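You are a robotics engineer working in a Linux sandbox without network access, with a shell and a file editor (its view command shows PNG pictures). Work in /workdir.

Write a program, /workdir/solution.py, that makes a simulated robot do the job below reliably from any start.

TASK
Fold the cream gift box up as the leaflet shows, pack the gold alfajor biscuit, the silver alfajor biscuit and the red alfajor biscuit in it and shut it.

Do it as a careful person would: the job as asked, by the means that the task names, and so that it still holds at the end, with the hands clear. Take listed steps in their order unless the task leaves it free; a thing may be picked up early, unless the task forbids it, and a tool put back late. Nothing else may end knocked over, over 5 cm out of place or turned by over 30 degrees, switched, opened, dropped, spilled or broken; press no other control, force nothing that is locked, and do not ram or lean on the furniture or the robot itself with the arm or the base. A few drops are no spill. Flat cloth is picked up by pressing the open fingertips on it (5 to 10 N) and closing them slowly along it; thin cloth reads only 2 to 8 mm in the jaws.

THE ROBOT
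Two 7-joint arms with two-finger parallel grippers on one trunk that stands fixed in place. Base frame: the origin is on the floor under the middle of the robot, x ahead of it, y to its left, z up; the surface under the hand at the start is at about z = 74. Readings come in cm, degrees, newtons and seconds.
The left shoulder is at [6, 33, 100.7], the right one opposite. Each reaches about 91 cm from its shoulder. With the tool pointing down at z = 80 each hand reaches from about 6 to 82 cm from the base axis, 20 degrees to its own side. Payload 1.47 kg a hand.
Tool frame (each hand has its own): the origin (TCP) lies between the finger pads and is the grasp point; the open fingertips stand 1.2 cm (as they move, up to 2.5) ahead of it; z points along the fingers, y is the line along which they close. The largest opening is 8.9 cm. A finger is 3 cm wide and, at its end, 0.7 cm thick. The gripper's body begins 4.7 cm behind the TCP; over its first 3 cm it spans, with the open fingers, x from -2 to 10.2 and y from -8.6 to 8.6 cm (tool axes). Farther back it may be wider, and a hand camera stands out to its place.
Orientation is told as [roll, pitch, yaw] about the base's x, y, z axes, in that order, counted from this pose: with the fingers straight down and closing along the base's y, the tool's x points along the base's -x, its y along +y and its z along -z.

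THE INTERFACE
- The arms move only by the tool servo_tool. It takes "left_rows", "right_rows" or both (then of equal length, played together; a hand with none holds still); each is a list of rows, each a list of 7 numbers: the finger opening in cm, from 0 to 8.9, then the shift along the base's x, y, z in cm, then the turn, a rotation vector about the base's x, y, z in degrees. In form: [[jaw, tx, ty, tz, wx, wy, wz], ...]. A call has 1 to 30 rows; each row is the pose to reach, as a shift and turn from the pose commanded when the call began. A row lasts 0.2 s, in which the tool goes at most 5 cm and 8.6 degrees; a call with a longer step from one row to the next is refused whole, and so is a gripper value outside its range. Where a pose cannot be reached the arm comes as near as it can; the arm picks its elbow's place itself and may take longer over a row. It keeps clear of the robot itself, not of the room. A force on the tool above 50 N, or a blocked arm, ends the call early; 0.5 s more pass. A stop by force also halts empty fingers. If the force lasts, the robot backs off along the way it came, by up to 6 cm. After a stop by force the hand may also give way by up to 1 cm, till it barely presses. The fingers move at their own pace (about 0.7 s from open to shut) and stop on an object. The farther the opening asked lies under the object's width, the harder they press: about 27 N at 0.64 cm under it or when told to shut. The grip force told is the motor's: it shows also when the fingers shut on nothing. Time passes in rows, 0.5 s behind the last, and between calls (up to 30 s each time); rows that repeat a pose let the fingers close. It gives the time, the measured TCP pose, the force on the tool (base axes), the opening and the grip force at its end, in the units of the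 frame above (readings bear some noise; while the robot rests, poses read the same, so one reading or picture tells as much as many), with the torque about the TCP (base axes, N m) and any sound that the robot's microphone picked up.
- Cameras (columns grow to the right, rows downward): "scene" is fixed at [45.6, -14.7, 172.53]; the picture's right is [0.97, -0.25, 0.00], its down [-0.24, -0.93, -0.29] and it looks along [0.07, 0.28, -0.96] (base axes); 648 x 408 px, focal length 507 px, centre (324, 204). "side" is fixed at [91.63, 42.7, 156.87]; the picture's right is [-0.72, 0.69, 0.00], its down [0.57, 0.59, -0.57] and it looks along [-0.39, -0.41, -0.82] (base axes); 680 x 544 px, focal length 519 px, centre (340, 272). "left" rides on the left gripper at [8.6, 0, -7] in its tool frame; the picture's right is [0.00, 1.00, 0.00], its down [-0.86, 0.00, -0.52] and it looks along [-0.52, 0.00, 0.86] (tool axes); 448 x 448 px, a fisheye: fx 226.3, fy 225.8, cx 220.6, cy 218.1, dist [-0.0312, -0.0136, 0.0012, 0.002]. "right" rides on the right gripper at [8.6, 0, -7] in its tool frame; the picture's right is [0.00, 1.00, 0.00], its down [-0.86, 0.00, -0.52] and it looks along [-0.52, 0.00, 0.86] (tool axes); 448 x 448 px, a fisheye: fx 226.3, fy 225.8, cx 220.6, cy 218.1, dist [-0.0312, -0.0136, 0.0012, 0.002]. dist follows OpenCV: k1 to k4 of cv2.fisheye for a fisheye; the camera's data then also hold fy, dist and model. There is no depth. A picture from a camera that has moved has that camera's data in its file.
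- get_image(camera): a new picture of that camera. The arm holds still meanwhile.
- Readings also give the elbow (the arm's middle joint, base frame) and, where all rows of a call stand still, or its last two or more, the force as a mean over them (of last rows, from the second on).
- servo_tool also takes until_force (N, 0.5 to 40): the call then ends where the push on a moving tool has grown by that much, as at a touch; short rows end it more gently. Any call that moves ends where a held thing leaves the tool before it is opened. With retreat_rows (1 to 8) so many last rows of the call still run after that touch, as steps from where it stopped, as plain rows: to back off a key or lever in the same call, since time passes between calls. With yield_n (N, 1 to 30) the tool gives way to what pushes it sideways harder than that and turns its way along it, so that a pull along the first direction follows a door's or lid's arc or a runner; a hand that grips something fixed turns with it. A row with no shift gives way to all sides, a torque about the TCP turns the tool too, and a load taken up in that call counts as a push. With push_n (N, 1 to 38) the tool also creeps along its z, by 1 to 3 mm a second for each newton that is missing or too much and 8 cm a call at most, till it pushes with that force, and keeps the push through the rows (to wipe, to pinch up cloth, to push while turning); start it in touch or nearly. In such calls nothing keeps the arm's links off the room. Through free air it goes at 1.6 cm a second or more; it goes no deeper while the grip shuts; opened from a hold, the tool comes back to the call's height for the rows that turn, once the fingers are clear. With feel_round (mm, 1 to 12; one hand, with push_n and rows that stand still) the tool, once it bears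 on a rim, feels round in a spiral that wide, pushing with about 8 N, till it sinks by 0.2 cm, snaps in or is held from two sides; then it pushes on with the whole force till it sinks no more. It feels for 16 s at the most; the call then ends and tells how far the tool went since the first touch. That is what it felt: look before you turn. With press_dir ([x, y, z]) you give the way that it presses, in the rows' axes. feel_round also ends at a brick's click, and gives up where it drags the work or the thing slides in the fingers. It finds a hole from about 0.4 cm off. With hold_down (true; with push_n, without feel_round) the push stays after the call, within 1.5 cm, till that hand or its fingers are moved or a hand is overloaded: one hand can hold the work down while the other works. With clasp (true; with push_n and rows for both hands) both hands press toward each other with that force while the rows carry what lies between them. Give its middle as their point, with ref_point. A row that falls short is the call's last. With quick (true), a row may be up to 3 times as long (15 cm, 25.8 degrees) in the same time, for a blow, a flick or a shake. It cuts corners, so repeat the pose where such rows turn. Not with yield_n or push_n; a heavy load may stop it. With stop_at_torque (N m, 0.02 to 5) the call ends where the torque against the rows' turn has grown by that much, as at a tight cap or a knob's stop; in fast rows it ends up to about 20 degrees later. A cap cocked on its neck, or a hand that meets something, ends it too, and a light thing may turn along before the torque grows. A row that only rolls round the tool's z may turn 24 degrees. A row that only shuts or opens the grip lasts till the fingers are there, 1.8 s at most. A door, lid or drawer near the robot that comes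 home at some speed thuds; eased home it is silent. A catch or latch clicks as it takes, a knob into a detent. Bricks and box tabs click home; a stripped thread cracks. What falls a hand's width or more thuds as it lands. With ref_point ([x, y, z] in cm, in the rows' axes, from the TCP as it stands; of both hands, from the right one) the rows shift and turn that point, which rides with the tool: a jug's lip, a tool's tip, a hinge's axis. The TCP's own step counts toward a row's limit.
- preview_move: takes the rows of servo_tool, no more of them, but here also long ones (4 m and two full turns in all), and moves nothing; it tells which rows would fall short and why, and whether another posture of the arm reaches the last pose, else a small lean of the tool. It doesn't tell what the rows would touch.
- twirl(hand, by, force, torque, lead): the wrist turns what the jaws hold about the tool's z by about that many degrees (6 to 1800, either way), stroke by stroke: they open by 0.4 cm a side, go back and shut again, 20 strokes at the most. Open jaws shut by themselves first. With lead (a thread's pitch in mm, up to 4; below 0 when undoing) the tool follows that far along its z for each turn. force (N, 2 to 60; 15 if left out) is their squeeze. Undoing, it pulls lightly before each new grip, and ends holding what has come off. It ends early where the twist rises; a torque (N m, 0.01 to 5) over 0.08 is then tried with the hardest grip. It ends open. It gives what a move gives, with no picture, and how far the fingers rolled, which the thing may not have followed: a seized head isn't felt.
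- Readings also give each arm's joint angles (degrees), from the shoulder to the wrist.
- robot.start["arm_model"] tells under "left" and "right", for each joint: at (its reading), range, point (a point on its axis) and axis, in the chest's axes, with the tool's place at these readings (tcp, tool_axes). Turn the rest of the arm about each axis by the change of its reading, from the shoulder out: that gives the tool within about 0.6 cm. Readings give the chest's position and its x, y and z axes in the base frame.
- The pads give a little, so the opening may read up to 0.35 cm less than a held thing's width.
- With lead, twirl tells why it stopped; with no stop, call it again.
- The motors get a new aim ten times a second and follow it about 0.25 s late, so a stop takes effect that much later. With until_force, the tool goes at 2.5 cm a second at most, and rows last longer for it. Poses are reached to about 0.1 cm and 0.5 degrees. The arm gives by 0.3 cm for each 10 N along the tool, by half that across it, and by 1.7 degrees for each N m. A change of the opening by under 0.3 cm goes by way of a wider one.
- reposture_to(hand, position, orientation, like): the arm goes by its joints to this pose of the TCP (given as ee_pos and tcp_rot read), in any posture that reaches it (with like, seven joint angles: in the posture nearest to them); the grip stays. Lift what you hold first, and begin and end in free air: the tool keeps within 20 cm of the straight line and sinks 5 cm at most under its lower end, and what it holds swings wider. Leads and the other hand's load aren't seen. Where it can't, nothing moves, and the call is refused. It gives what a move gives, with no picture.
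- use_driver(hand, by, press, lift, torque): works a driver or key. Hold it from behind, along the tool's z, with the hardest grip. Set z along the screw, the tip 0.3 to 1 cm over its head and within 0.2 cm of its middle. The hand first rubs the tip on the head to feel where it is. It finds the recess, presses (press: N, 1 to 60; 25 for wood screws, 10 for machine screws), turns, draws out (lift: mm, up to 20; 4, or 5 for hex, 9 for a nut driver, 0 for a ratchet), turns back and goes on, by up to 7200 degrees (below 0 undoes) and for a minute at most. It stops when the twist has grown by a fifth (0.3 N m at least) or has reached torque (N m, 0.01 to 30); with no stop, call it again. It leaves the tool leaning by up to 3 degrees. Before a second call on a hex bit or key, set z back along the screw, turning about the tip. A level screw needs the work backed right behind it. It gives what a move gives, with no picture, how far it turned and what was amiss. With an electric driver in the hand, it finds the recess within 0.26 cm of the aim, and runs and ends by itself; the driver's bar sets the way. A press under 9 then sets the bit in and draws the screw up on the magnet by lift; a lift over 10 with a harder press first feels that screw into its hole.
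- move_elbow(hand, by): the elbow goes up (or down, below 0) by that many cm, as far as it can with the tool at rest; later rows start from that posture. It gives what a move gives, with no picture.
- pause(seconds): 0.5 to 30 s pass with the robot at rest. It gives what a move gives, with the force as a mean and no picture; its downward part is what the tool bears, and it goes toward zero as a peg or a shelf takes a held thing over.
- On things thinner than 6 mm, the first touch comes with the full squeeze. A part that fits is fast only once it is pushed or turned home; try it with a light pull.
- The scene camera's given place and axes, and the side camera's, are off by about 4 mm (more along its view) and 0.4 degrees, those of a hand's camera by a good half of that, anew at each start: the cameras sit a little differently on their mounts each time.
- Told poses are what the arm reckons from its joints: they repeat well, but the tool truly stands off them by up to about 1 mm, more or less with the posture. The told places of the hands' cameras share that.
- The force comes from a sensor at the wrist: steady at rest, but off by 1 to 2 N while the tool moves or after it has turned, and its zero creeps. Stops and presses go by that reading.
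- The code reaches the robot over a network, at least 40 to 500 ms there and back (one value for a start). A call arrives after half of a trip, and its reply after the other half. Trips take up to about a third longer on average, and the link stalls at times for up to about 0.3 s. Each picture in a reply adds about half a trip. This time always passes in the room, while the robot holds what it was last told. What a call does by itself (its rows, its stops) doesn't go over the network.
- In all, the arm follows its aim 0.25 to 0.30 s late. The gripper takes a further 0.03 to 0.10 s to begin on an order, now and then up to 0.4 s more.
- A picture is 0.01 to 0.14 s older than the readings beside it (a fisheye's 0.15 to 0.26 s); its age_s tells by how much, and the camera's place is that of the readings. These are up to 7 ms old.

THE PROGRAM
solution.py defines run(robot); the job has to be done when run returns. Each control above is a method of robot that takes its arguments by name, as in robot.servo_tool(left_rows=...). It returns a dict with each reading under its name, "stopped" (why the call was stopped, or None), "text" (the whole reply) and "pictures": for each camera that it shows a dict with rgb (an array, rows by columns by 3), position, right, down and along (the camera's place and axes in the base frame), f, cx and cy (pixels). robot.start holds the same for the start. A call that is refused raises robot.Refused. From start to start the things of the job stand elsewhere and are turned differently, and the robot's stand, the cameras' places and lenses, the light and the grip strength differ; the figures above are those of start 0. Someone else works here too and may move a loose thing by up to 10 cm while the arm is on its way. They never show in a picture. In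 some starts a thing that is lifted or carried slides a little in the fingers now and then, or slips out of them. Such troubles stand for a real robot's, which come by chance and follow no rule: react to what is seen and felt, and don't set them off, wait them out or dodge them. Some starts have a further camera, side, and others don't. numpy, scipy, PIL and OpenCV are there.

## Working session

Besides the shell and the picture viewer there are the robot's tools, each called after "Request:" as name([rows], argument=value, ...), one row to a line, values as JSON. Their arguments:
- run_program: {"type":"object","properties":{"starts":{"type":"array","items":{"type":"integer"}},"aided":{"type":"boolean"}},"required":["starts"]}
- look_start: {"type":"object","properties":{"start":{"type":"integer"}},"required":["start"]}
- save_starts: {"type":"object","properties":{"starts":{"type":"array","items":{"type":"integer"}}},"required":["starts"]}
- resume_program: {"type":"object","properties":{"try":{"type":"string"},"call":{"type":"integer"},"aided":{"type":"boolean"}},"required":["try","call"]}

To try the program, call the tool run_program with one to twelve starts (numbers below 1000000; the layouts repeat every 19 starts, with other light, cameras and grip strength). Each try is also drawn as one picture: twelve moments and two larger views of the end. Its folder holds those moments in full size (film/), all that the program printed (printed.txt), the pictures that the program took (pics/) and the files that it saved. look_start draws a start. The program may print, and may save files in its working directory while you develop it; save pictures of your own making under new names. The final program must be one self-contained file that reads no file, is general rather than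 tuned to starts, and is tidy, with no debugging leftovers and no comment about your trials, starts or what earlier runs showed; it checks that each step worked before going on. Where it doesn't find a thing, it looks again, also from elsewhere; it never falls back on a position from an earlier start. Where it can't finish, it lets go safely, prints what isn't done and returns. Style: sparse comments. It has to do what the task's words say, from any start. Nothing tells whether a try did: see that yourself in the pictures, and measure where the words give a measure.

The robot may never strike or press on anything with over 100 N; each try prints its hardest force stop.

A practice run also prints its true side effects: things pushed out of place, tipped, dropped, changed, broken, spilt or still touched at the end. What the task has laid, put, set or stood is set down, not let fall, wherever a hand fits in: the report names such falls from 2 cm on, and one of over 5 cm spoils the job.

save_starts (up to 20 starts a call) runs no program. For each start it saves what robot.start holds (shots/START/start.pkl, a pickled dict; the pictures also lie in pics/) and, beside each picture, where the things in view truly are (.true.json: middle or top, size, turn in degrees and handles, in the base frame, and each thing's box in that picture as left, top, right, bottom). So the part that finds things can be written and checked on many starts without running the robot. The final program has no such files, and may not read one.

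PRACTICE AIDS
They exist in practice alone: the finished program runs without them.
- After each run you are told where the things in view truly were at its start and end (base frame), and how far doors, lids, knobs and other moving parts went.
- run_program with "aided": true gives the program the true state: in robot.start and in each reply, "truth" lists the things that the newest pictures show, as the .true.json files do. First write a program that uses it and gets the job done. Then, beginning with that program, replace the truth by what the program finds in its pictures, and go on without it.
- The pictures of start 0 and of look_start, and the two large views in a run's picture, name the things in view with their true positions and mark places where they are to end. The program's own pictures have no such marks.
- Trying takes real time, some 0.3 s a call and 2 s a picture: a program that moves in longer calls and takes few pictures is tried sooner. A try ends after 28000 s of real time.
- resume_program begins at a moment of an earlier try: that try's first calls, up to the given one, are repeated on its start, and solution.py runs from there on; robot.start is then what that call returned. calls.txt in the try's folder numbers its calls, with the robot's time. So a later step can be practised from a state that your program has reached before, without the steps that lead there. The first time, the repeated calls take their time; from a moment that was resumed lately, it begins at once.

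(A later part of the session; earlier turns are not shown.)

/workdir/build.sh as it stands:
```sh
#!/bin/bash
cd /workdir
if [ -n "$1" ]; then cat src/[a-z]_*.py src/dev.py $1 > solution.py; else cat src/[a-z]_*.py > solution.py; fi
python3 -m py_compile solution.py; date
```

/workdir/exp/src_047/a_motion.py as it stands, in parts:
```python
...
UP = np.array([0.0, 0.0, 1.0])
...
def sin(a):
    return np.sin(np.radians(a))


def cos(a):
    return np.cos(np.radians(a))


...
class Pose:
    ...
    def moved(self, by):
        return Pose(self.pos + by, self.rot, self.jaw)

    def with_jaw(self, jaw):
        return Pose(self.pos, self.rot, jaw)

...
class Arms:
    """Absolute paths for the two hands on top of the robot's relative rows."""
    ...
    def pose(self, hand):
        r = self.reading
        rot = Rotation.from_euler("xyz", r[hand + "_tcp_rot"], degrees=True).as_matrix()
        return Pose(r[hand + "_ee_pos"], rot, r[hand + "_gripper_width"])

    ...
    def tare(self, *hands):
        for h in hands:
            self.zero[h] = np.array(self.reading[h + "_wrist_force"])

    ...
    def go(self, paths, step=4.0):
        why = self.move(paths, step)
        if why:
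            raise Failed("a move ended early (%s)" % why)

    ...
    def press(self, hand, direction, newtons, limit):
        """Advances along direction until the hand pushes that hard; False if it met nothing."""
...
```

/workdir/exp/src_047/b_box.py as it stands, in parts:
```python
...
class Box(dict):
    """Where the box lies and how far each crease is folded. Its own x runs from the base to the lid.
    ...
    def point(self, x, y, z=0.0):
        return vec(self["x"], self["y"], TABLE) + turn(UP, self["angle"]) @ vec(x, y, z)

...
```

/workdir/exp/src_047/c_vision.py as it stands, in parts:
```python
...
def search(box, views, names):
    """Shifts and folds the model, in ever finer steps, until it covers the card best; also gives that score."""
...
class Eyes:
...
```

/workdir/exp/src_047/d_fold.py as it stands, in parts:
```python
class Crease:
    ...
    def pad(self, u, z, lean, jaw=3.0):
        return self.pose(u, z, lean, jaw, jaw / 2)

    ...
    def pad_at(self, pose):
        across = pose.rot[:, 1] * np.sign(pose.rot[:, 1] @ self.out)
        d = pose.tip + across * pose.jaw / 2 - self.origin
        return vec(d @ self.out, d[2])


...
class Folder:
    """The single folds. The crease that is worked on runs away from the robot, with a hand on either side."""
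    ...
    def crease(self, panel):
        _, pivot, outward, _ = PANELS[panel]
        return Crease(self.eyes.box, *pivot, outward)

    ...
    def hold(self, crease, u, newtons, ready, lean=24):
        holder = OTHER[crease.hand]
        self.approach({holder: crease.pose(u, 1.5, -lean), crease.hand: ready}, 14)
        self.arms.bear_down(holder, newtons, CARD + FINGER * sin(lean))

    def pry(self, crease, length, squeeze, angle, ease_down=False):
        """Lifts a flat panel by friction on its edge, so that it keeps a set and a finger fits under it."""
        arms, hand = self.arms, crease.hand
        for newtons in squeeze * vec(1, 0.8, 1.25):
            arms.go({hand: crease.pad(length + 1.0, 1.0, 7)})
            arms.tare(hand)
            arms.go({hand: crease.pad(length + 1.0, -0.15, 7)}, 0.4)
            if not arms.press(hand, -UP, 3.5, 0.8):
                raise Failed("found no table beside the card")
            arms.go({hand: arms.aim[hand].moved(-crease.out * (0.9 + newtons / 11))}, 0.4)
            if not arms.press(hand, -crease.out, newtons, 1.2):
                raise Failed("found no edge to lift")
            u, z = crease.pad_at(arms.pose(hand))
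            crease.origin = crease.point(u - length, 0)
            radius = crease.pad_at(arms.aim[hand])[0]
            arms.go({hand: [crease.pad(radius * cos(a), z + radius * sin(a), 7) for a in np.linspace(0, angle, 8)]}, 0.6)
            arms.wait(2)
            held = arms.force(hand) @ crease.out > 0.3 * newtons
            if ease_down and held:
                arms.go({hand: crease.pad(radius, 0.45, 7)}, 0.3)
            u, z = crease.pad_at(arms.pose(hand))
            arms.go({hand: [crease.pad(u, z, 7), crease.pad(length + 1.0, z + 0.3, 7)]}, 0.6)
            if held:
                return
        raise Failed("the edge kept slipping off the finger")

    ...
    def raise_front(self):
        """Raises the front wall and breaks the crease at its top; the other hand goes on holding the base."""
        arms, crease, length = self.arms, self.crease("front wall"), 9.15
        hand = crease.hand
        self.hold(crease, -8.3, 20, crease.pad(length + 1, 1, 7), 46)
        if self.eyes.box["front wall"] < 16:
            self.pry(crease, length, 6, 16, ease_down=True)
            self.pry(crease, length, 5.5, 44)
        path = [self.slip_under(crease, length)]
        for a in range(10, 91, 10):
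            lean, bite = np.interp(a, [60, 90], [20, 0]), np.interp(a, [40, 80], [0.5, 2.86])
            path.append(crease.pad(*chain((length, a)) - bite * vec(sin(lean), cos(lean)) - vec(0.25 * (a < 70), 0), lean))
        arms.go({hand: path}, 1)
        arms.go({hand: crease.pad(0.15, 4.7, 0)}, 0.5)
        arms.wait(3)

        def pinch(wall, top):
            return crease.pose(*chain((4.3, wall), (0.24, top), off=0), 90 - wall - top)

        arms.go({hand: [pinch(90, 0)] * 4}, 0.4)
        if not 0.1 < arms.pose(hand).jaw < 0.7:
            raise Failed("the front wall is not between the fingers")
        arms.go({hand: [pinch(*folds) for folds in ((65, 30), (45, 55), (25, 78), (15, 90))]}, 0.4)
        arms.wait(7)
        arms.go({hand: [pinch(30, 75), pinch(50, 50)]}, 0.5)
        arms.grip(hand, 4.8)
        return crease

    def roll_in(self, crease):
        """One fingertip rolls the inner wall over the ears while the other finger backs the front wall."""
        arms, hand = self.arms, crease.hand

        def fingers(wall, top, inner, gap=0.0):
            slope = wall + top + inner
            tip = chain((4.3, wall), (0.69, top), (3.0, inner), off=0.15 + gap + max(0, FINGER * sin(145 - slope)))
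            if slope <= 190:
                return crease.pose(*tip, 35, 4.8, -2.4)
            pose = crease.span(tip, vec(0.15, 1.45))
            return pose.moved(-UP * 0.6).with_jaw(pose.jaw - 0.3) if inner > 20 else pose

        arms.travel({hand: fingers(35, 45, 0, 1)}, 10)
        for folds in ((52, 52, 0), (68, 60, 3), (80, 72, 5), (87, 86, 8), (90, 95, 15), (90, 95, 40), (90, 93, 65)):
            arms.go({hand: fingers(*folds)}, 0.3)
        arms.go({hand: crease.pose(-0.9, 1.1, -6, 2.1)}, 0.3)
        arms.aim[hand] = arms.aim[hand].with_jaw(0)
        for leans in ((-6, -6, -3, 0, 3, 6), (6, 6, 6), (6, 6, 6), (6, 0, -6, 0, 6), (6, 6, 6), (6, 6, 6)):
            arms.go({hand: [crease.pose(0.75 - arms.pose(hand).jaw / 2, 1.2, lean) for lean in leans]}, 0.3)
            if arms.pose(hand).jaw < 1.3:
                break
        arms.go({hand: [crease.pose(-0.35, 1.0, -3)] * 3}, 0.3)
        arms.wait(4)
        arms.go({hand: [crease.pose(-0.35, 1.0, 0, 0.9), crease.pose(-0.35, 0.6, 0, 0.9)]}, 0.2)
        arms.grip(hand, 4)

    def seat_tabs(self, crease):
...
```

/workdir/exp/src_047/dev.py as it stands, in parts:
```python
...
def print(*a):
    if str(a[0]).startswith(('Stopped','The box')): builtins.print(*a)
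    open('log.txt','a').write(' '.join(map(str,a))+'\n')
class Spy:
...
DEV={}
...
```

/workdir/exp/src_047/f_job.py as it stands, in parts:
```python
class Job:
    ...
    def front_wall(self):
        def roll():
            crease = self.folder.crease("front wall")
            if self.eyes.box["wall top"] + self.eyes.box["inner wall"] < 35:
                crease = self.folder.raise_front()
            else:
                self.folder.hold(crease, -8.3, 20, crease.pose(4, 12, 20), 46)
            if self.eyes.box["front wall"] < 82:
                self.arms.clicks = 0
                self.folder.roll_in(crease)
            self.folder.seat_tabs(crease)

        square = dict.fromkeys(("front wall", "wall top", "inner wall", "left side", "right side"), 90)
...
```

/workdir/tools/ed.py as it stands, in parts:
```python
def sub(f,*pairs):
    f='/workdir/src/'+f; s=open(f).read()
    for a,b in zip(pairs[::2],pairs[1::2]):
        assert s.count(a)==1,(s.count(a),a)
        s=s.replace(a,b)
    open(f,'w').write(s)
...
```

```bash
cd /workdir && cat > tools/fw.py <<'E'
import sys,re,glob
for d in sorted(sum([glob.glob('runs/%s_start*'%r) for r in sys.argv[1:]],[])):
    try: L=open(d+'/log.txt').read().split('\n')
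    except: continue
    a=[i for i,l in enumerate(L) if 'step 4' in l]; b=[i for i,l in enumerate(L) if 'step 5' in l]
    if not a: continue
    L=L[a[0]:(b[0] if b else None)]
    st={}; out=[]; err=''; pr=[]; seats=0
    for i,l in enumerate(L):
        if l.startswith('=='):
            if not out: err=re.search(r'err\([^)]*\)',l).group(0)
            continue
        for k,v in re.findall(r' (WT|IW|FW)=(-?\d+)',l): st[k]=int(v)
        m=re.search(r'R\((\S+) (\S+) (\S+) w(\S+)\)',l)
        if ' pry ' in l and m and float(m.group(3))>2.2 and 'R(' not in L[i+1]: pr.append(('H' if float(m.group(3))>5 else 'l')+('+' if 'Fr' in L[i+1] else '-'))
        if ' roll_in ' in l and m and float(m.group(4))<4.5: out.append('%s/%s@%s'%(st.get('WT'),st.get('IW'),m.group(4)))
        if ' seat_tabs ' in l and not m: out.append('S%s'%st.get('WT'))
    print(d[5:].replace('start',''),err,''.join(pr),' '.join(out[-11:]))
E
python3 tools/fw.py 040 046 047
```

```text
040_1 err(0.04 0.08 -0.2) l+H+ 86/11@4.4 99/36@3.0 98/56@2.2 98/56@2.5 70/105@1.1 70/110@1.0 77/104@0.9 78/101@4.0 S88
040_10 err(-0.05 0.20 0.3) l+H+ 89/10@4.3 96/39@3.2 98/58@2.2 96/60@2.5 70/106@1.2 70/110@1.0 77/104@0.9 77/102@4.0 S90
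040_11 err(0.08 0.04 0.1) l+H+ 85/13@4.3 91/15@3.5 97/39@3.1 98/40@3.0 98/60@2.1 96/61@2.6 70/108@1.1 73/107@0.9 79/101@1.0 79/100@4.0 S87
040_12 err(0.01 0.03 -0.2) l+H+ 87/10@4.3 92/12@4.2 98/40@3.0 98/40@3.0 99/57@2.2 97/58@2.6 70/107@1.1 70/110@1.0 79/102@0.9 80/99@4.0 S90
040_14 err(-0.06 0.04 -0.2) l+H+ 91/12@4.2 98/50@2.6 98/59@2.2 92/66@2.5 70/108@1.1 72/108@1.0 78/102@1.0 79/100@4.0 S88
040_16 err(0.00 -0.08 -0.2) l+H+ 98/37@3.0 98/58@2.2 95/61@2.6 79/88@1.6 77/92@1.6 76/92@1.6 70/105@1.2 69/107@1.2 78/102@1.0 78/101@4.0 S90
040_17 err(0.10 -0.01 -0.1) l+H+ 89/12@4.2 95/39@3.5 97/60@2.1 94/62@2.6 70/108@1.1 72/108@1.0 77/102@1.0 78/101@4.0 S87
040_18 err(0.05 0.09 -0.4) l+H+ 89/12@4.3 97/42@3.0 94/50@3.1 97/61@2.2 90/68@2.5 70/108@1.2 78/102@0.9 80/99@1.0 80/98@4.0 S90
040_3 err(0.11 0.05 -0.0) l+H+ 86/13@4.3 99/36@3.1 99/56@2.2 98/56@2.6 70/105@1.1 70/110@1.0 77/102@1.0 78/101@4.0 S89
040_5 err(-0.04 0.12 -0.2) l+H+ 84/14@4.3 97/40@3.1 99/55@2.2 98/56@2.6 74/97@1.4 71/104@1.2 68/110@1.1 78/101@1.0 78/101@4.0 S90
040_6 err(0.11 0.13 0.3) l+H+ 86/9@4.2 90/13@4.2 98/39@3.1 98/58@2.2 95/60@2.6 70/107@1.1 71/109@1.0 78/102@0.9 79/100@4.0 S89
046_0 err(-0.03 0.10 -0.1) l+H+ 93/9@4.3 95/9@4.3 98/39@3.0 98/58@2.2 95/60@2.6 70/107@1.1 70/110@1.0 77/102@1.0 78/101@4.0 S90
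046_2 err(0.22 -0.03 -0.3) l+H+ 90/9@4.2 94/10@4.2 99/40@2.8 98/56@2.2 97/58@2.6 70/105@1.2 70/110@1.0 76/104@1.0 76/102@4.0 S90
046_4 err(0.09 0.07 -0.2) l+H+ S55 S54 50/65@4.4 60/86@2.8 67/96@2.0 72/91@2.2 68/109@1.2 73/107@1.0 76/103@1.0 76/103@4.0 S90
046_7 err(0.13 0.26 0.0) l+H+ 84/13@4.3 83/18@3.9 46/84@2.9 44/101@2.7 67/110@1.1 74/107@1.0 75/106@1.0 75/104@4.0 S83
047_0 err(-0.04 0.04 -0.1) l+H+ 88/12@4.2 98/38@3.0 97/60@2.2 92/66@2.5 70/109@1.1 71/109@1.0 77/104@1.0 77/101@4.0 S88
047_19 err(-0.10 0.07 -0.3) l+H+ 98/57@2.6 84/81@1.8 82/84@1.7 81/84@1.7 74/97@1.4 74/98@1.4 73/98@1.4 70/102@1.4 79/101@1.0 79/100@4.0 S91
047_20 err(-0.02 0.15 -0.1) l+H+ 87/13@4.3 99/35@3.1 99/56@2.3 98/56@2.6 70/105@1.2 70/110@1.0 77/104@0.9 78/101@4.0 S89
047_23 err(-0.13 0.09 -0.1) l+H+ 89/9@4.3 98/39@3.0 98/60@2.1 96/60@2.6 70/107@1.1 72/108@1.0 77/104@0.9 77/102@4.0 S90
047_27 err(-0.05 0.00 -0.0) l+H+ S53 69/100@4.4 70/101@4.3 70/101@4.3 70/101@4.3 70/101@4.3 70/101@4.3 68/110@4.3 78/102@4.2 79/100@4.0 S81
047_28 err(-0.01 -0.09 -0.3) l+H+ 88/10@4.2 91/11@4.2 98/38@3.1 98/58@2.2 94/62@2.5 70/107@1.1 70/110@1.0 78/102@0.9 79/100@4.0 S90
047_29 err(0.11 -0.08 -0.1) l+H+ 91/10@4.2 99/39@2.8 98/56@2.2 98/56@2.6 73/98@1.4 71/103@1.3 68/107@1.2 76/104@0.9 78/101@4.0 S90
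047_30 err(-0.01 0.11 -0.0) l+H+ 90/9@4.2 92/10@4.2 98/38@3.1 98/58@2.2 96/60@2.7 70/108@1.1 77/103@1.0 80/99@1.0 80/98@4.0 S90
047_32 err(0.06 0.12 0.3) l+H+ 89/12@4.3 98/35@3.1 98/35@3.1 98/56@2.2 96/59@2.6 70/106@1.1 70/110@1.0 79/101@1.0 79/100@4.0 S90
047_33 err(0.08 0.01 0.0) l+H+ 89/9@4.3 91/10@4.3 98/38@3.1 98/58@2.2 96/60@2.7 69/108@1.1 71/109@1.0 78/102@0.9 78/100@4.0 S89
047_36 err(0.05 0.12 -0.0) l+H-H-H-H-l+H-H-H-H-l-l-l+H+ 73/98@1.4 73/100@1.4 69/103@1.4 70/108@1.1 70/108@4.0 S70 S70 S70 S70 S70 S70
```

```bash
cd /workdir
cat > exp/p1.py <<'E'
def edge(r):
    a,b,c=(r.seen[n]['now'] for n in('front wall','wall top','inner wall'))
    return 'FW%.1f WT%.1f IW%.1f h%.2f'%(a,b,c,4.3*sin(a)+.69*sin(a+b)+4.16*sin(a+b+c))
def setup(robot):
    r=DEV['r']=Spy(robot); arms=Arms(r); b=r.seen['']
    eyes=Eyes(arms); eyes.box=Box(x=b['centre'][0],y=b['centre'][1],angle=b['yaw']+90)
    f=Folder(arms,eyes); c=f.crease('front wall'); c0=f.crease('front wall')
    _n=arms.note
    def note(reply):
        _n(reply); u,z=c0.pad_at(arms.pose('right'))
        print('> %.0f pad %.2f %.2f w%.2f g%.0f F %.1f %.1f'%(reply['time_s'],u,z,reply['right_gripper_width'],reply['right_grasp_force'],*reply['right_wrist_force'][1:]),edge(r),'CLICK'*('heard: click' in reply['text'])); return reply
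    arms.note=note
    return r,arms,f,c
E
cat > exp/p2.py <<'E'
def run(robot):
    r,arms,f,c=setup(robot)
    c.origin=c.point(-0.2,0)
    try:
        f.pry(c,9.15,6,16,ease_down=True); print('> stage 2')
        f.pry(c,9.15,5.5,44)
    except Failed: pass
E
./build.sh "exp/p1.py exp/p2.py"
```

```text
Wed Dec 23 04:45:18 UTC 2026
```

Request:
resume_program(try="047_start36", call=328, aided=true)

```text
start 36: the program ran to its end; ended at 653 s after 28 calls; force stops 0; side effects: gift is still touched; picture: runs/048_start36/film.png
truly, at the start (base frame, cm): cream gift box middle [63.3, -3.3, 74.1], turned 117.0 degrees; alfajor biscuit middle [54.1, 19.4, 74.9], turned -62.0 degrees; cream gift box inside top [63.2, -3.4, 74.3], turned 117.0 degrees; alfajor biscuit middle [77.5, -24.6, 74.9], turned 77.0 degrees; alfajor biscuit middle [71.7, 21.0, 74.9], turned 85.0 degrees; cream gift box right front ear middle [64.8, 11.3, 74.1], turned to -0.0 degrees (shut 90.0, open 0.0); cream gift box right side middle [57.7, 7.6, 74.1], turned to 0.0 degrees (shut 90.0, open 0.0); cream gift box right back ear middle [50.8, 4.0, 74.1], turned to 0.0 degrees (shut 90.0, open 0.0); cream gift box lid flap middle [43.8, -13.4, 74.1], turned to 0.0 degrees (shut 90.0, open 0.0); cream gift box right lid wing middle [44.5, -0.4, 74.1], turned to 0.0 degrees (shut 90.0, open 0.0); cream gift box front wall middle [70.3, 0.3, 74.1], turned to -0.0 degrees (shut 90.0, open 0.0); cream gift box wall top middle [72.5, 1.4, 74.1], turned to -0.0 degrees (shut 90.0, open 0.0); cream gift box inner wall middle [74.7, 2.5, 74.1], turned to -0.0 degrees (shut 90.0, open 0.0); cream gift box lid middle [49.9, -10.3, 74.1], turned to -0.0 degrees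 (shut 90.0, open 0.0); cream gift box back wall middle [56.4, -6.9, 74.1], turned to -0.0 degrees (shut 90.0, open 0.0); cream gift box left lid wing middle [54.8, -20.4, 74.1], turned to 0.0 degrees (shut 90.0, open 0.0)
truly, at the end (base frame, cm): cream gift box middle [55.6, -3.6, 74.1], turned 0.0 degrees; alfajor biscuit middle [52.2, 32.0, 74.9], turned -62.0 degrees; cream gift box inside top [55.6, -3.4, 74.3], turned 0.0 degrees; alfajor biscuit middle [77.5, -24.6, 74.9], turned 77.0 degrees; alfajor biscuit middle [68.2, 32.5, 74.9], turned 59.0 degrees; cream gift box back wall middle [55.6, 4.3, 74.1], turned to 0.2 degrees (shut 90.0, open 0.0); cream gift box left back ear middle [47.6, 2.1, 76.6], turned to 83.1 degrees (shut 90.0, open 0.0); cream gift box right back ear middle [64.0, 2.0, 76.8], turned to 82.9 degrees (shut 90.0, open 0.0); cream gift box inner wall middle [55.5, -16.3, 74.2], turned to 0.3 degrees (shut 90.0, open 0.0); cream gift box wall top middle [55.6, -13.9, 74.2], turned to 0.0 degrees (shut 90.0, open 0.0); cream gift box lid middle [55.6, 11.6, 74.2], turned to -0.2 degrees (shut 90.0, open 0.0); cream gift box front wall middle [55.6, -11.4, 74.2], turned to 0.2 degrees (shut 90.0, open 0.0); cream gift box left side middle [45.2, -3.5, 76.3], turned to 82.6 degrees (shut 90.0, open 0.0); cream gift box right side middle [66.3, -3.6, 76.2], turned to 75.1 degrees (shut 90.0, open 0.0); cream gift box left front ear middle [47.8, -9.1, 76.6], turned to 85.1 degrees (shut 90.0, open 0.0); cream gift box right front ear middle [63.7, -9.1, 76.9], turned to 85.6 degrees (shut 90.0, open 0.0)
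truly, parts that move: cream gift box right front ear turns from 90 (shut) to 0 (open) degrees: -0 at the start, -9.8 to 150.7 on the way, 85.6 at the end; cream gift box right side turns from 90 (shut) to 0 (open) degrees: 0 at the start, -0.1 to 139.1 on the way, 75.1 at the end; cream gift box right back ear turns from 90 (shut) to 0 (open) degrees: 0 at the start, -9.8 to 146.2 on the way, 82.9 at the end; cream gift box lid flap turns from 90 (shut) to 0 (open) degrees: 0 at the start, 0 to 0.4 on the way, 0.3 at the end; cream gift box right lid wing turns from 90 (shut) to 0 (open) degrees: 0 at the start, -0.1 to 0.2 on the way, 0.2 at the end; cream gift box front wall turns from 90 (shut) to 0 (open) degrees: -0 at the start, -0 to 9.1 on the way, 0.2 at the end; cream gift box wall top turns from 90 (shut) to 0 (open) degrees: -0 at the start, -0.1 to 5.9 on the way, 0 at the end; cream gift box inner wall turns from 90 (shut) to 0 (open) degrees: -0 at the start, -0 to 5.1 on the way, 0.3 at the end
```

```bash
cd /workdir; grep '^>' $(ls -d runs/* | tail -1)/log.txt
```

```text
> 596 pad 9.99 1.07 w3.00 g0 F 0.4 0.2 FW0.1 WT-0.1 IW0.1 h0.01 
> 598 pad 10.03 0.09 w3.00 g0 F -0.5 4.1 FW0.1 WT-0.1 IW0.1 h0.01 
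> 599 pad 8.99 0.10 w3.12 g3 F -5.2 5.4 FW0.0 WT-0.1 IW0.1 h-0.00 
> 602 pad 8.63 2.38 w3.09 g2 F -3.8 -0.2 FW9.1 WT5.9 IW5.1 h2.29 
> 605 pad 8.61 2.38 w3.09 g2 F -4.1 0.2 FW9.1 WT5.9 IW5.1 h2.29 
> 607 pad 8.94 0.35 w3.12 g3 F -5.0 0.6 FW-0.0 WT1.4 IW1.6 h0.23 
> 609 pad 10.01 0.68 w3.00 g0 F 0.6 0.3 FW0.0 WT1.3 IW1.4 h0.21 
> stage 2
> 610 pad 10.07 1.04 w3.00 g0 F 0.6 0.0 FW0.0 WT1.3 IW1.4 h0.21 
> 611 pad 9.99 0.10 w3.00 g0 F 0.2 3.8 FW0.0 WT1.3 IW1.4 h0.21 
> 613 pad 8.99 0.09 w3.12 g2 F -5.3 5.4 FW0.0 WT1.3 IW1.3 h0.20 
> 618 pad 6.23 6.11 w3.00 g0 F 0.5 0.0 FW-0.0 WT0.1 IW0.3 h0.03 
> 621 pad 6.23 6.12 w3.00 g0 F 0.4 0.1 FW-0.0 WT0.1 IW0.3 h0.03 
> 623 pad 10.03 6.37 w3.00 g0 F 0.5 0.0 FW-0.0 WT0.1 IW0.3 h0.03 
> 624 pad 9.98 0.99 w3.00 g0 F 0.4 0.4 FW-0.0 WT0.1 IW0.3 h0.03 
> 626 pad 10.05 0.09 w3.00 g0 F -0.5 5.7 FW-0.0 WT0.1 IW0.3 h0.03 
> 627 pad 10.06 0.09 w3.00 g0 F -0.2 4.2 FW-0.0 WT0.1 IW0.3 h0.03 
> 629 pad 9.02 0.08 w3.09 g1 F -2.9 4.9 FW-0.0 WT0.1 IW0.3 h0.03 
> 633 pad 6.33 6.17 w3.00 g0 F 0.4 0.0 FW0.4 WT0.6 IW0.8 h0.17 
> 636 pad 6.35 6.15 w3.00 g0 F 0.4 0.0 FW0.4 WT0.6 IW0.8 h0.17 
> 638 pad 10.05 6.35 w3.00 g0 F 0.6 0.0 FW0.4 WT0.6 IW0.8 h0.17 
> 639 pad 10.03 0.93 w3.00 g0 F 0.6 0.2 FW0.4 WT0.6 IW0.8 h0.17 
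> 641 pad 10.04 0.10 w3.00 g0 F -0.4 6.1 FW0.4 WT0.6 IW0.8 h0.17 
> 642 pad 10.04 0.10 w3.00 g0 F 0.3 4.2 FW0.4 WT0.6 IW0.8 h0.17 
> 644 pad 9.01 0.11 w3.15 g4 F -6.2 6.3 FW0.3 WT0.6 IW0.8 h0.16 
> 648 pad 6.11 6.06 w3.00 g0 F 0.6 -0.1 FW0.2 WT0.0 IW0.3 h0.05 
> 650 pad 6.12 6.04 w3.00 g0 F 0.5 -0.1 FW0.2 WT0.0 IW0.3 h0.05 
> 653 pad 10.08 6.28 w3.00 g0 F 0.2 -0.2 FW0.2 WT0.0 IW0.3 h0.05 
```

```bash
cd /workdir && cat > exp/p2.py <<'E'
def grab(arms,c,length,newtons,lean):
    hand='right'
    arms.go({hand: c.pad(length + 1.0, 1.0, lean)})
    arms.tare(hand)
    arms.go({hand: c.pad(length + 1.0, -0.15, lean)}, 0.4)
    arms.press(hand, -UP, 3.5, 0.8)
    arms.go({hand: arms.aim[hand].moved(-c.out * (0.9 + newtons / 11))}, 0.4)
    arms.press(hand, -c.out, newtons, 1.2)
    u, z = c.pad_at(arms.pose(hand))
    c.origin = c.point(u - length, 0)
    return c.pad_at(arms.aim[hand])[0],z
def run(robot):
    r,arms,f,c=setup(robot)
    c.origin=c.point(-0.2,0)
    f.pry(c,9.15,6,16,ease_down=True); print('> stage 2')
    R,z=grab(arms,c,9.15,5.5,7)
    for a in np.linspace(0,44,12): arms.go({'right':c.pad(R*cos(a),z+R*sin(a),7)},.6)
E
./build.sh "exp/p1.py exp/p2.py"
```

```text
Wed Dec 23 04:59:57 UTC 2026
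```

Request:
resume_program(try="047_start36", call=328, aided=true)

```text
start 36: the program ran to its end; ended at 630 s after 24 calls; force stops 0; side effects: gift is still touched; picture: runs/049_start36/film.png
truly, at the start (base frame, cm): cream gift box middle [63.3, -3.3, 74.1], turned 117.0 degrees; alfajor biscuit middle [54.1, 19.4, 74.9], turned -62.0 degrees; cream gift box inside top [63.2, -3.4, 74.3], turned 117.0 degrees; alfajor biscuit middle [77.5, -24.6, 74.9], turned 77.0 degrees; alfajor biscuit middle [71.7, 21.0, 74.9], turned 85.0 degrees; cream gift box right front ear middle [64.8, 11.3, 74.1], turned to -0.0 degrees (shut 90.0, open 0.0); cream gift box right side middle [57.7, 7.6, 74.1], turned to 0.0 degrees (shut 90.0, open 0.0); cream gift box right back ear middle [50.8, 4.0, 74.1], turned to 0.0 degrees (shut 90.0, open 0.0); cream gift box lid flap middle [43.8, -13.4, 74.1], turned to 0.0 degrees (shut 90.0, open 0.0); cream gift box right lid wing middle [44.5, -0.4, 74.1], turned to 0.0 degrees (shut 90.0, open 0.0); cream gift box front wall middle [70.3, 0.3, 74.1], turned to -0.0 degrees (shut 90.0, open 0.0); cream gift box wall top middle [72.5, 1.4, 74.1], turned to -0.0 degrees (shut 90.0, open 0.0); cream gift box inner wall middle [74.7, 2.5, 74.1], turned to -0.0 degrees (shut 90.0, open 0.0); cream gift box lid middle [49.9, -10.3, 74.1], turned to -0.0 degrees (shut 90.0, open 0.0); cream gift box back wall middle [56.4, -6.9, 74.1], turned to -0.0 degrees (shut 90.0, open 0.0); cream gift box left lid wing middle [54.8, -20.4, 74.1], turned to 0.0 degrees (shut 90.0, open 0.0)
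truly, at the end (base frame, cm): cream gift box middle [55.6, -3.6, 74.1], turned 0.0 degrees; alfajor biscuit middle [52.2, 32.0, 74.9], turned -62.0 degrees; cream gift box inside top [55.6, -3.4, 74.3], turned 0.0 degrees; alfajor biscuit middle [77.5, -24.6, 74.9], turned 77.0 degrees; alfajor biscuit middle [68.2, 32.5, 74.9], turned 59.0 degrees; cream gift box back wall middle [55.6, 4.3, 74.1], turned to 0.1 degrees (shut 90.0, open 0.0); cream gift box left back ear middle [47.6, 2.1, 76.6], turned to 83.2 degrees (shut 90.0, open 0.0); cream gift box right back ear middle [64.0, 2.0, 76.8], turned to 82.9 degrees (shut 90.0, open 0.0); cream gift box wall top middle [55.6, -13.9, 74.2], turned to 0.1 degrees (shut 90.0, open 0.0); cream gift box inner wall middle [55.6, -16.3, 74.2], turned to 0.3 degrees (shut 90.0, open 0.0); cream gift box front wall middle [55.6, -11.4, 74.2], turned to 0.0 degrees (shut 90.0, open 0.0); cream gift box lid middle [55.6, 11.6, 74.2], turned to -0.1 degrees (shut 90.0, open 0.0); cream gift box left front ear middle [47.8, -9.1, 76.6], turned to 85.2 degrees (shut 90.0, open 0.0); cream gift box right front ear middle [63.7, -9.1, 76.9], turned to 85.6 degrees (shut 90.0, open 0.0); cream gift box left side middle [45.2, -3.5, 76.3], turned to 82.6 degrees (shut 90.0, open 0.0); cream gift box right side middle [66.3, -3.6, 76.2], turned to 75.1 degrees (shut 90.0, open 0.0)
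truly, parts that move: cream gift box right front ear turns from 90 (shut) to 0 (open) degrees: -0 at the start, -0 to 85.7 on the way, 85.6 at the end; cream gift box right side turns from 90 (shut) to 0 (open) degrees: 0 at the start, 0 to 75.1 on the way, 75.1 at the end; cream gift box right back ear turns from 90 (shut) to 0 (open) degrees: 0 at the start, 0 to 83 on the way, 82.9 at the end; cream gift box lid flap turns from 90 (shut) to 0 (open) degrees: 0 at the start, 0 to 0 on the way, 0 at the end; cream gift box right lid wing turns from 90 (shut) to 0 (open) degrees: 0 at the start, 0 to 0.1 on the way, 0.1 at the end; cream gift box front wall turns from 90 (shut) to 0 (open) degrees: -0 at the start, -0 to 9.7 on the way, 0 at the end; cream gift box wall top turns from 90 (shut) to 0 (open) degrees: -0 at the start, -0.1 to 6 on the way, 0.1 at the end; cream gift box inner wall turns from 90 (shut) to 0 (open) degrees: -0 at the start, -0 to 5.1 on the way, 0.3 at the end
```

```bash
cd /workdir; grep '^>' $(ls -d runs/* | tail -1)/log.txt | tail -16
```

```text
> 610 pad 10.06 1.02 w3.00 g0 F 0.5 0.0 FW0.0 WT1.2 IW1.3 h0.20 
> 611 pad 10.00 0.10 w3.00 g0 F -0.8 6.1 FW0.0 WT1.2 IW1.3 h0.20 
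> 612 pad 10.01 0.11 w3.00 g0 F 0.1 2.4 FW0.0 WT1.2 IW1.3 h0.20 
> 614 pad 8.98 0.10 w3.09 g3 F -4.4 3.4 FW0.0 WT1.2 IW1.2 h0.19 
> 615 pad 8.98 0.11 w3.09 g2 F -4.0 2.0 FW0.1 WT1.2 IW1.2 h0.20 
> 617 pad 8.97 0.61 w3.09 g3 F -4.0 -0.2 FW3.2 WT1.3 IW1.2 h0.71 
> 618 pad 8.90 1.18 w3.09 g3 F -4.0 -0.4 FW5.5 WT2.8 IW2.3 h1.28 
> 619 pad 8.80 1.83 w3.09 g2 F -3.4 -0.5 FW8.1 WT4.6 IW3.8 h1.94 
> 620 pad 8.67 2.34 w3.12 g2 F -4.3 -0.6 FW9.7 WT6.0 IW5.1 h2.39 
> 622 pad 8.18 3.10 w3.00 g0 F -0.1 -0.1 FW0.0 WT0.1 IW0.4 h0.04 
> 623 pad 7.84 3.71 w3.00 g0 F 0.4 -0.3 FW0.0 WT0.1 IW0.4 h0.04 
> 624 pad 7.59 4.25 w3.00 g0 F 0.4 0.0 FW0.0 WT0.1 IW0.4 h0.04 
> 626 pad 7.26 4.80 w3.00 g0 F 0.6 -0.1 FW0.0 WT0.1 IW0.4 h0.04 
> 627 pad 6.90 5.29 w3.00 g0 F 0.3 -0.1 FW0.0 WT0.1 IW0.4 h0.04 
> 629 pad 6.55 5.79 w3.00 g0 F 0.4 0.1 FW0.0 WT0.1 IW0.3 h0.03 
> 630 pad 6.09 6.21 w3.00 g0 F 0.4 -0.1 FW0.0 WT0.1 IW0.3 h0.03 
```

```bash
cd /workdir && cat > exp/p2.py <<'E'
def run(robot):
    r,arms,f,c=setup(robot)
    c.origin=c.point(-0.2,0)
    arms.press('left',-UP,28,1.5)
    k=f.crease('wall top'); k.origin=k.point(0.15,0)
    f.pry(k,4.5,14,34); print('> stage 2',r.seen['']['centre'])
    f.pry(c,9.15,5.5,44)
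E
./build.sh "exp/p1.py exp/p2.py"
```

```text
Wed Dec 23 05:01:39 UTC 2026
```

Request:
resume_program(try="047_start36", call=328, aided=true)

```text
start 36: the program crashed; ended at 658 s after 32 calls; force stops 0; side effects: gift is still touched; picture: runs/050_start36/film.png
truly, at the start (base frame, cm): cream gift box middle [63.3, -3.3, 74.1], turned 117.0 degrees; alfajor biscuit middle [54.1, 19.4, 74.9], turned -62.0 degrees; cream gift box inside top [63.2, -3.4, 74.3], turned 117.0 degrees; alfajor biscuit middle [77.5, -24.6, 74.9], turned 77.0 degrees; alfajor biscuit middle [71.7, 21.0, 74.9], turned 85.0 degrees; cream gift box right front ear middle [64.8, 11.3, 74.1], turned to -0.0 degrees (shut 90.0, open 0.0); cream gift box right side middle [57.7, 7.6, 74.1], turned to 0.0 degrees (shut 90.0, open 0.0); cream gift box right back ear middle [50.8, 4.0, 74.1], turned to 0.0 degrees (shut 90.0, open 0.0); cream gift box lid flap middle [43.8, -13.4, 74.1], turned to 0.0 degrees (shut 90.0, open 0.0); cream gift box right lid wing middle [44.5, -0.4, 74.1], turned to 0.0 degrees (shut 90.0, open 0.0); cream gift box front wall middle [70.3, 0.3, 74.1], turned to -0.0 degrees (shut 90.0, open 0.0); cream gift box wall top middle [72.5, 1.4, 74.1], turned to -0.0 degrees (shut 90.0, open 0.0); cream gift box inner wall middle [74.7, 2.5, 74.1], turned to -0.0 degrees (shut 90.0, open 0.0); cream gift box lid middle [49.9, -10.3, 74.1], turned to -0.0 degrees (shut 90.0, open 0.0); cream gift box back wall middle [56.4, -6.9, 74.1], turned to -0.0 degrees (shut 90.0, open 0.0); cream gift box left lid wing middle [54.8, -20.4, 74.1], turned to 0.0 degrees (shut 90.0, open 0.0)
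truly, at the end (base frame, cm): cream gift box middle [55.7, -3.5, 74.1], turned 0.0 degrees; cream gift box inside top [55.7, -3.4, 74.3], turned 0.0 degrees; alfajor biscuit middle [77.5, -24.6, 74.9], turned 77.0 degrees; alfajor biscuit middle [68.2, 32.5, 74.9], turned 59.0 degrees; cream gift box back wall middle [55.8, 4.3, 74.1], turned to 0.2 degrees (shut 90.0, open 0.0); cream gift box left back ear middle [47.7, 2.1, 76.6], turned to 83.1 degrees (shut 90.0, open 0.0); cream gift box right back ear middle [64.1, 2.1, 76.8], turned to 82.9 degrees (shut 90.0, open 0.0); cream gift box inner wall middle [55.7, -16.3, 74.2], turned to 0.4 degrees (shut 90.0, open 0.0); cream gift box wall top middle [55.7, -13.9, 74.2], turned to 0.2 degrees (shut 90.0, open 0.0); cream gift box lid middle [55.8, 11.6, 74.2], turned to -0.2 degrees (shut 90.0, open 0.0); cream gift box front wall middle [55.7, -11.4, 74.2], turned to -0.0 degrees (shut 90.0, open 0.0); cream gift box left side middle [45.3, -3.5, 76.3], turned to 82.6 degrees (shut 90.0, open 0.0); cream gift box right side middle [66.5, -3.6, 76.2], turned to 75.1 degrees (shut 90.0, open 0.0); cream gift box left front ear middle [48.0, -9.1, 76.6], turned to 85.1 degrees (shut 90.0, open 0.0); cream gift box right front ear middle [63.8, -9.1, 76.9], turned to 85.6 degrees (shut 90.0, open 0.0); cream gift box right lid wing middle [67.0, 11.8, 74.2], turned to 0.1 degrees (shut 90.0, open 0.0)
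truly, parts that move: cream gift box right front ear turns from 90 (shut) to 0 (open) degrees: -0 at the start, -0 to 85.7 on the way, 85.6 at the end; cream gift box right side turns from 90 (shut) to 0 (open) degrees: 0 at the start, 0 to 75.1 on the way, 75.1 at the end; cream gift box right back ear turns from 90 (shut) to 0 (open) degrees: 0 at the start, 0 to 83 on the way, 82.9 at the end; cream gift box lid flap turns from 90 (shut) to 0 (open) degrees: 0 at the start, 0 to 0 on the way, 0 at the end; cream gift box right lid wing turns from 90 (shut) to 0 (open) degrees: 0 at the start, 0 to 0.1 on the way, 0.1 at the end; cream gift box front wall turns from 90 (shut) to 0 (open) degrees: -0 at the start, -0 to 2.2 on the way, -0 at the end; cream gift box wall top turns from 90 (shut) to 0 (open) degrees: -0 at the start, -0.1 to 9.3 on the way, 0.2 at the end; cream gift box inner wall turns from 90 (shut) to 0 (open) degrees: -0 at the start, -0 to 9 on the way, 0.4 at the end
Traceback (most recent call last):
  File "solution.py", line 1396, in run
    f.pry(c,9.15,5.5,44)
    ~~~~~^^^^^^^^^^^^^^^
  File "solution.py", line 766, in pry
    raise Failed("the edge kept slipping off the finger")
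<run_path>.Failed: the edge kept slipping off the finger
```

```bash
cd /workdir; grep '^>' $(ls -d runs/* | tail -1)/log.txt | tail -36
```

```text
> 596 pad 10.07 1.04 w3.00 g0 F 0.5 0.2 FW0.1 WT-0.1 IW0.1 h0.01 
> 597 pad 10.05 1.04 w3.00 g0 F 0.5 0.2 FW0.1 WT-0.1 IW0.1 h0.01 
> 599 pad 9.98 0.11 w3.00 g0 F 0.2 3.8 FW0.1 WT-0.1 IW0.1 h0.01 
> 602 pad 9.00 0.09 w3.39 g8 F -14.9 9.5 FW-0.0 WT-0.1 IW0.1 h-0.00 
> 604 pad 8.60 1.80 w3.39 g8 F -15.1 2.8 FW2.2 WT9.2 IW9.0 h1.75 
> 607 pad 8.54 1.81 w3.36 g7 F -14.1 2.4 FW2.2 WT9.3 IW9.0 h1.76 
> 610 pad 10.10 2.05 w3.03 g0 F 0.5 0.0 FW0.3 WT0.4 IW0.5 h0.12 
> stage 2 [55.7, -3.4, 74.1]
> 611 pad 9.91 0.94 w3.03 g0 F 0.5 0.1 FW0.3 WT0.4 IW0.5 h0.12 
> 612 pad 9.98 0.08 w3.03 g1 F -0.4 5.5 FW0.3 WT0.4 IW0.5 h0.12 
> 614 pad 9.99 0.08 w3.03 g0 F -0.2 4.0 FW0.3 WT0.4 IW0.5 h0.12 
> 615 pad 8.91 0.10 w3.12 g2 F -4.0 5.0 FW0.2 WT0.4 IW0.5 h0.10 
> 619 pad 6.10 6.18 w3.03 g0 F 0.3 -0.2 FW0.4 WT0.5 IW0.5 h0.14 
> 622 pad 6.15 6.14 w3.03 g0 F 0.4 -0.1 FW0.4 WT0.5 IW0.5 h0.14 
> 625 pad 9.97 6.41 w3.03 g0 F 0.4 0.0 FW0.4 WT0.5 IW0.5 h0.14 
> 626 pad 9.94 0.96 w3.03 g0 F 0.4 0.0 FW0.4 WT0.5 IW0.5 h0.14 
> 628 pad 10.03 0.09 w3.03 g0 F -0.6 6.0 FW0.4 WT0.5 IW0.5 h0.14 
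> 629 pad 10.02 0.09 w3.03 g1 F -0.8 4.7 FW0.4 WT0.5 IW0.5 h0.14 
> 630 pad 10.03 0.09 w3.03 g0 F 0.2 2.0 FW0.4 WT0.5 IW0.5 h0.14 
> 631 pad 10.03 0.09 w3.03 g1 F -0.1 4.1 FW0.4 WT0.5 IW0.5 h0.14 
> 633 pad 8.93 0.11 w3.12 g2 F -4.0 5.6 FW0.4 WT0.5 IW0.5 h0.14 
> 637 pad 6.15 6.26 w3.03 g0 F 0.5 -0.2 FW0.4 WT0.5 IW0.5 h0.14 
> 640 pad 6.18 6.23 w3.03 g0 F 0.5 0.1 FW0.4 WT0.5 IW0.5 h0.14 
> 642 pad 9.95 6.49 w3.03 g0 F 0.7 0.0 FW0.4 WT0.5 IW0.5 h0.14 
> 643 pad 9.95 0.98 w3.03 g0 F 0.7 0.6 FW0.4 WT0.5 IW0.5 h0.14 
> 645 pad 10.01 0.10 w3.03 g1 F -0.5 5.7 FW0.4 WT0.5 IW0.5 h0.14 
> 646 pad 10.02 0.10 w3.03 g0 F -0.4 5.7 FW0.4 WT0.5 IW0.5 h0.14 
> 647 pad 10.02 0.10 w3.03 g0 F 0.0 4.0 FW0.4 WT0.5 IW0.5 h0.14 
> 649 pad 8.96 0.10 w3.15 g3 F -6.0 4.7 FW0.4 WT0.5 IW0.5 h0.14 
> 653 pad 6.03 6.04 w3.03 g0 F 0.3 -0.3 FW-0.0 WT0.2 IW0.4 h0.05 
> 656 pad 6.06 6.01 w3.03 g0 F 0.3 0.0 FW-0.0 WT0.2 IW0.4 h0.05 
> 658 pad 10.02 6.31 w3.03 g0 F 0.5 -0.1 FW-0.0 WT0.2 IW0.4 h0.05 
```

```bash
cd /workdir && cat > exp/p2.py <<'E'
def run(robot):
    r,arms,f,c=setup(robot)
    c.origin=c.point(-0.2,0)
    arms.press('left',-UP,28,1.5)
    k=f.crease('wall top'); k.origin=k.point(0.15,0)
    try:
        f.pry(k,4.5,14,58); print('> stage 2',r.seen['']['centre'])
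        f.pry(c,9.15,5.5,44)
    except Failed: pass
E
./build.sh "exp/p1.py exp/p2.py"
```

```text
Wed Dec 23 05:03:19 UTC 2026
```

Request:
resume_program(try="047_start36", call=328, aided=true)

```text
start 36: the program ran to its end; ended at 631 s after 20 calls; force stops 0; side effects: gift is still touched; picture: runs/051_start36/film.png
truly, at the start (base frame, cm): cream gift box middle [63.3, -3.3, 74.1], turned 117.0 degrees; alfajor biscuit middle [54.1, 19.4, 74.9], turned -62.0 degrees; cream gift box inside top [63.2, -3.4, 74.3], turned 117.0 degrees; alfajor biscuit middle [77.5, -24.6, 74.9], turned 77.0 degrees; alfajor biscuit middle [71.7, 21.0, 74.9], turned 85.0 degrees; cream gift box right front ear middle [64.8, 11.3, 74.1], turned to -0.0 degrees (shut 90.0, open 0.0); cream gift box right side middle [57.7, 7.6, 74.1], turned to 0.0 degrees (shut 90.0, open 0.0); cream gift box right back ear middle [50.8, 4.0, 74.1], turned to 0.0 degrees (shut 90.0, open 0.0); cream gift box lid flap middle [43.8, -13.4, 74.1], turned to 0.0 degrees (shut 90.0, open 0.0); cream gift box right lid wing middle [44.5, -0.4, 74.1], turned to 0.0 degrees (shut 90.0, open 0.0); cream gift box front wall middle [70.3, 0.3, 74.1], turned to -0.0 degrees (shut 90.0, open 0.0); cream gift box wall top middle [72.5, 1.4, 74.1], turned to -0.0 degrees (shut 90.0, open 0.0); cream gift box inner wall middle [74.7, 2.5, 74.1], turned to -0.0 degrees (shut 90.0, open 0.0); cream gift box lid middle [49.9, -10.3, 74.1], turned to -0.0 degrees (shut 90.0, open 0.0); cream gift box back wall middle [56.4, -6.9, 74.1], turned to -0.0 degrees (shut 90.0, open 0.0); cream gift box left lid wing middle [54.8, -20.4, 74.1], turned to 0.0 degrees (shut 90.0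, open 0.0)
truly, at the end (base frame, cm): cream gift box middle [55.8, -3.4, 74.1], turned 0.0 degrees; cream gift box inside top [55.8, -3.3, 74.3], turned 0.0 degrees; alfajor biscuit middle [77.5, -24.6, 74.9], turned 77.0 degrees; alfajor biscuit middle [68.2, 32.5, 74.9], turned 59.0 degrees; cream gift box back wall middle [55.7, 4.4, 74.2], turned to 0.2 degrees (shut 90.0, open 0.0); cream gift box inner wall middle [55.8, -16.0, 75.5], turned to 10.7 degrees (shut 90.0, open 0.0); cream gift box left back ear middle [47.7, 2.2, 76.6], turned to 83.1 degrees (shut 90.0, open 0.0); cream gift box right back ear middle [64.1, 2.2, 76.8], turned to 82.9 degrees (shut 90.0, open 0.0); cream gift box wall top middle [55.8, -13.7, 74.6], turned to 5.9 degrees (shut 90.0, open 0.0); cream gift box lid middle [55.7, 11.7, 74.2], turned to 0.1 degrees (shut 90.0, open 0.0); cream gift box front wall middle [55.8, -11.2, 74.3], turned to 5.2 degrees (shut 90.0, open 0.0); cream gift box left side middle [45.3, -3.5, 76.3], turned to 82.5 degrees (shut 90.0, open 0.0); cream gift box right side middle [66.5, -3.4, 76.2], turned to 75.1 degrees (shut 90.0, open 0.0); cream gift box left front ear middle [48.0, -9.0, 76.6], turned to 85.1 degrees (shut 90.0, open 0.0); cream gift box right front ear middle [63.9, -8.9, 76.9], turned to 85.6 degrees (shut 90.0, open 0.0); cream gift box right lid wing middle [66.9, 12.0, 74.2], turned to 0.1 degrees (shut 90.0, open 0.0)
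truly, parts that move: cream gift box right front ear turns from 90 (shut) to 0 (open) degrees: -0 at the start, -0 to 85.7 on the way, 85.6 at the end; cream gift box right side turns from 90 (shut) to 0 (open) degrees: 0 at the start, 0 to 75.1 on the way, 75.1 at the end; cream gift box right back ear turns from 90 (shut) to 0 (open) degrees: 0 at the start, 0 to 83 on the way, 82.9 at the end; cream gift box lid flap turns from 90 (shut) to 0 (open) degrees: 0 at the start, 0 to 0 on the way, 0 at the end; cream gift box right lid wing turns from 90 (shut) to 0 (open) degrees: 0 at the start, 0 to 0.1 on the way, 0.1 at the end; cream gift box front wall turns from 90 (shut) to 0 (open) degrees: -0 at the start, -0.2 to 20.5 on the way, 5.2 at the end; cream gift box wall top turns from 90 (shut) to 0 (open) degrees: -0 at the start, -0.1 to 18.8 on the way, 5.9 at the end; cream gift box inner wall turns from 90 (shut) to 0 (open) degrees: -0 at the start, -0 to 26.8 on the way, 10.7 at the end
```

```bash
cd /workdir; grep '^>' $(ls -d runs/* | tail -1)/log.txt | grep -v 'pad 10\.0. 0\.[01]' | head -24
```

```text
> 596 pad 10.07 1.04 w3.00 g0 F 0.4 0.1 FW0.1 WT-0.1 IW0.1 h0.01 
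> 597 pad 9.96 1.03 w3.00 g0 F 0.5 -0.1 FW0.1 WT-0.1 IW0.1 h0.01 
> 599 pad 9.98 0.10 w3.00 g0 F -0.5 5.2 FW0.1 WT-0.1 IW0.1 h0.01 
> 602 pad 8.99 0.09 w3.36 g7 F -14.6 7.4 FW0.0 WT-0.1 IW0.1 h-0.00 
> 605 pad 7.58 3.12 w3.39 g9 F -16.8 9.9 FW-0.2 WT18.8 IW25.6 h3.11 
> 608 pad 7.52 3.20 w3.39 g8 F -15.9 9.9 FW-0.2 WT18.8 IW26.8 h3.17 
> 611 pad 10.02 3.46 w3.00 g0 F 0.3 0.1 FW0.9 WT5.6 IW10.2 h1.34 
> stage 2 [55.8, -3.4, 74.1]
> 612 pad 9.91 0.92 w3.00 g0 F 0.8 0.4 FW0.9 WT5.6 IW10.2 h1.34 
> 619 pad 8.80 0.10 w3.09 g2 F -3.2 5.1 FW-0.1 WT2.8 IW6.5 h0.69 
> 620 pad 8.79 0.10 w3.12 g2 F -4.0 4.0 FW-0.1 WT2.8 IW6.6 h0.70 
> 621 pad 8.62 0.12 w3.12 g2 F -0.1 1.4 FW-0.1 WT4.8 IW9.2 h1.05 
> 625 pad 6.06 6.23 w3.03 g1 F -2.3 -0.7 FW20.2 WT16.4 IW22.1 h5.45 
> 628 pad 6.05 6.26 w3.03 g1 F -2.2 -0.6 FW20.5 WT16.4 IW22.1 h5.49 
> 630 pad 9.77 6.56 w3.00 g0 F 0.2 0.1 FW5.2 WT5.9 IW10.7 h2.07 
```

```bash
cd /workdir && python3 - <<'E'
exec(open('tools/ed.py').read())
sub('d_fold.py','def pry(self, crease, length, squeeze, angle, ease_down=False):','def pry(self, crease, length, squeeze, angle, pivot=0.0):',
'''            radius = crease.pad_at(arms.aim[hand])[0]
            arms.go({hand: [crease.pad(radius * cos(a), z + radius * sin(a), 7) for a in np.linspace(0, angle, 8)]}, 0.6)
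''','''            radius, arc = crease.pad_at(arms.aim[hand])[0] - pivot, np.linspace(0, angle, 8)
            arms.go({hand: [crease.pad(pivot + radius * cos(a), z + radius * sin(a), 7) for a in arc]}, 0.6)
''','''            if ease_down and held:
                arms.go({hand: crease.pad(radius, 0.45, 7)}, 0.3)
''','',
'''        self.hold(crease, -8.3, 20, crease.pad(length + 1, 1, 7), 46)
        if self.eyes.box["front wall"] < 16:
            self.pry(crease, length, 6, 16, ease_down=True)
            self.pry(crease, length, 5.5, 44)
''','''        self.hold(crease, -8.3, 27, crease.pad(length + 1, 1, 7), 46)
        if self.eyes.box["front wall"] < 16:
            self.pry(crease, length, 14, 50, pivot=4.65)
''',
'''        arms.go({hand: crease.pose(-0.9, 1.1, -6, 2.1)}, 0.3)
        arms.aim[hand] = arms.aim[hand].with_jaw(0)
        for leans in ((-6, -6, -3, 0, 3, 6), (6, 6, 6), (6, 6, 6), (6, 0, -6, 0, 6), (6, 6, 6), (6, 6, 6)):
            arms.go({hand: [crease.pose(0.75 - arms.pose(hand).jaw / 2, 1.2, lean) for lean in leans]}, 0.3)
            if arms.pose(hand).jaw < 1.3:
                break
''','''
    def squeeze_wall(self, crease):
        """Rocks the fingers as they close, which walks the inner wall's tabs over the floor to their slots."""
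        arms, hand = self.arms, crease.hand
        arms.go({hand: crease.pose(-0.9, 1.1, -6, 2.1)}, 0.3)
        arms.aim[hand] = arms.aim[hand].with_jaw(0)
        for _ in range(8):
            u = 0.75 - arms.pose(hand).jaw / 2
            arms.go({hand: [crease.pose(u, 1.2, lean) for lean in (-6, -6, -3, 0, 3, 6)]}, 0.3)
            if arms.pose(hand).jaw < 1.22:
                break
''')
sub('f_job.py','''                self.folder.roll_in(crease)
''','''                self.folder.roll_in(crease)
            self.folder.squeeze_wall(crease)
''')
E
cat > exp/p2.py <<'E'
def run(robot):
    r,arms,f,c=setup(robot)
    f.hold=lambda *a: arms.press('left',-UP,27,1.5)
    f.eyes.box['y']+=0.1
    try:
        c=f.raise_front(); print('> roll'); f.roll_in(c); print('> squeeze'); f.squeeze_wall(c); print('> seat'); f.seat_tabs(c)
    except Failed: pass
E
./build.sh "exp/p1.py exp/p2.py"
```

```text
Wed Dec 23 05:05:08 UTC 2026
```

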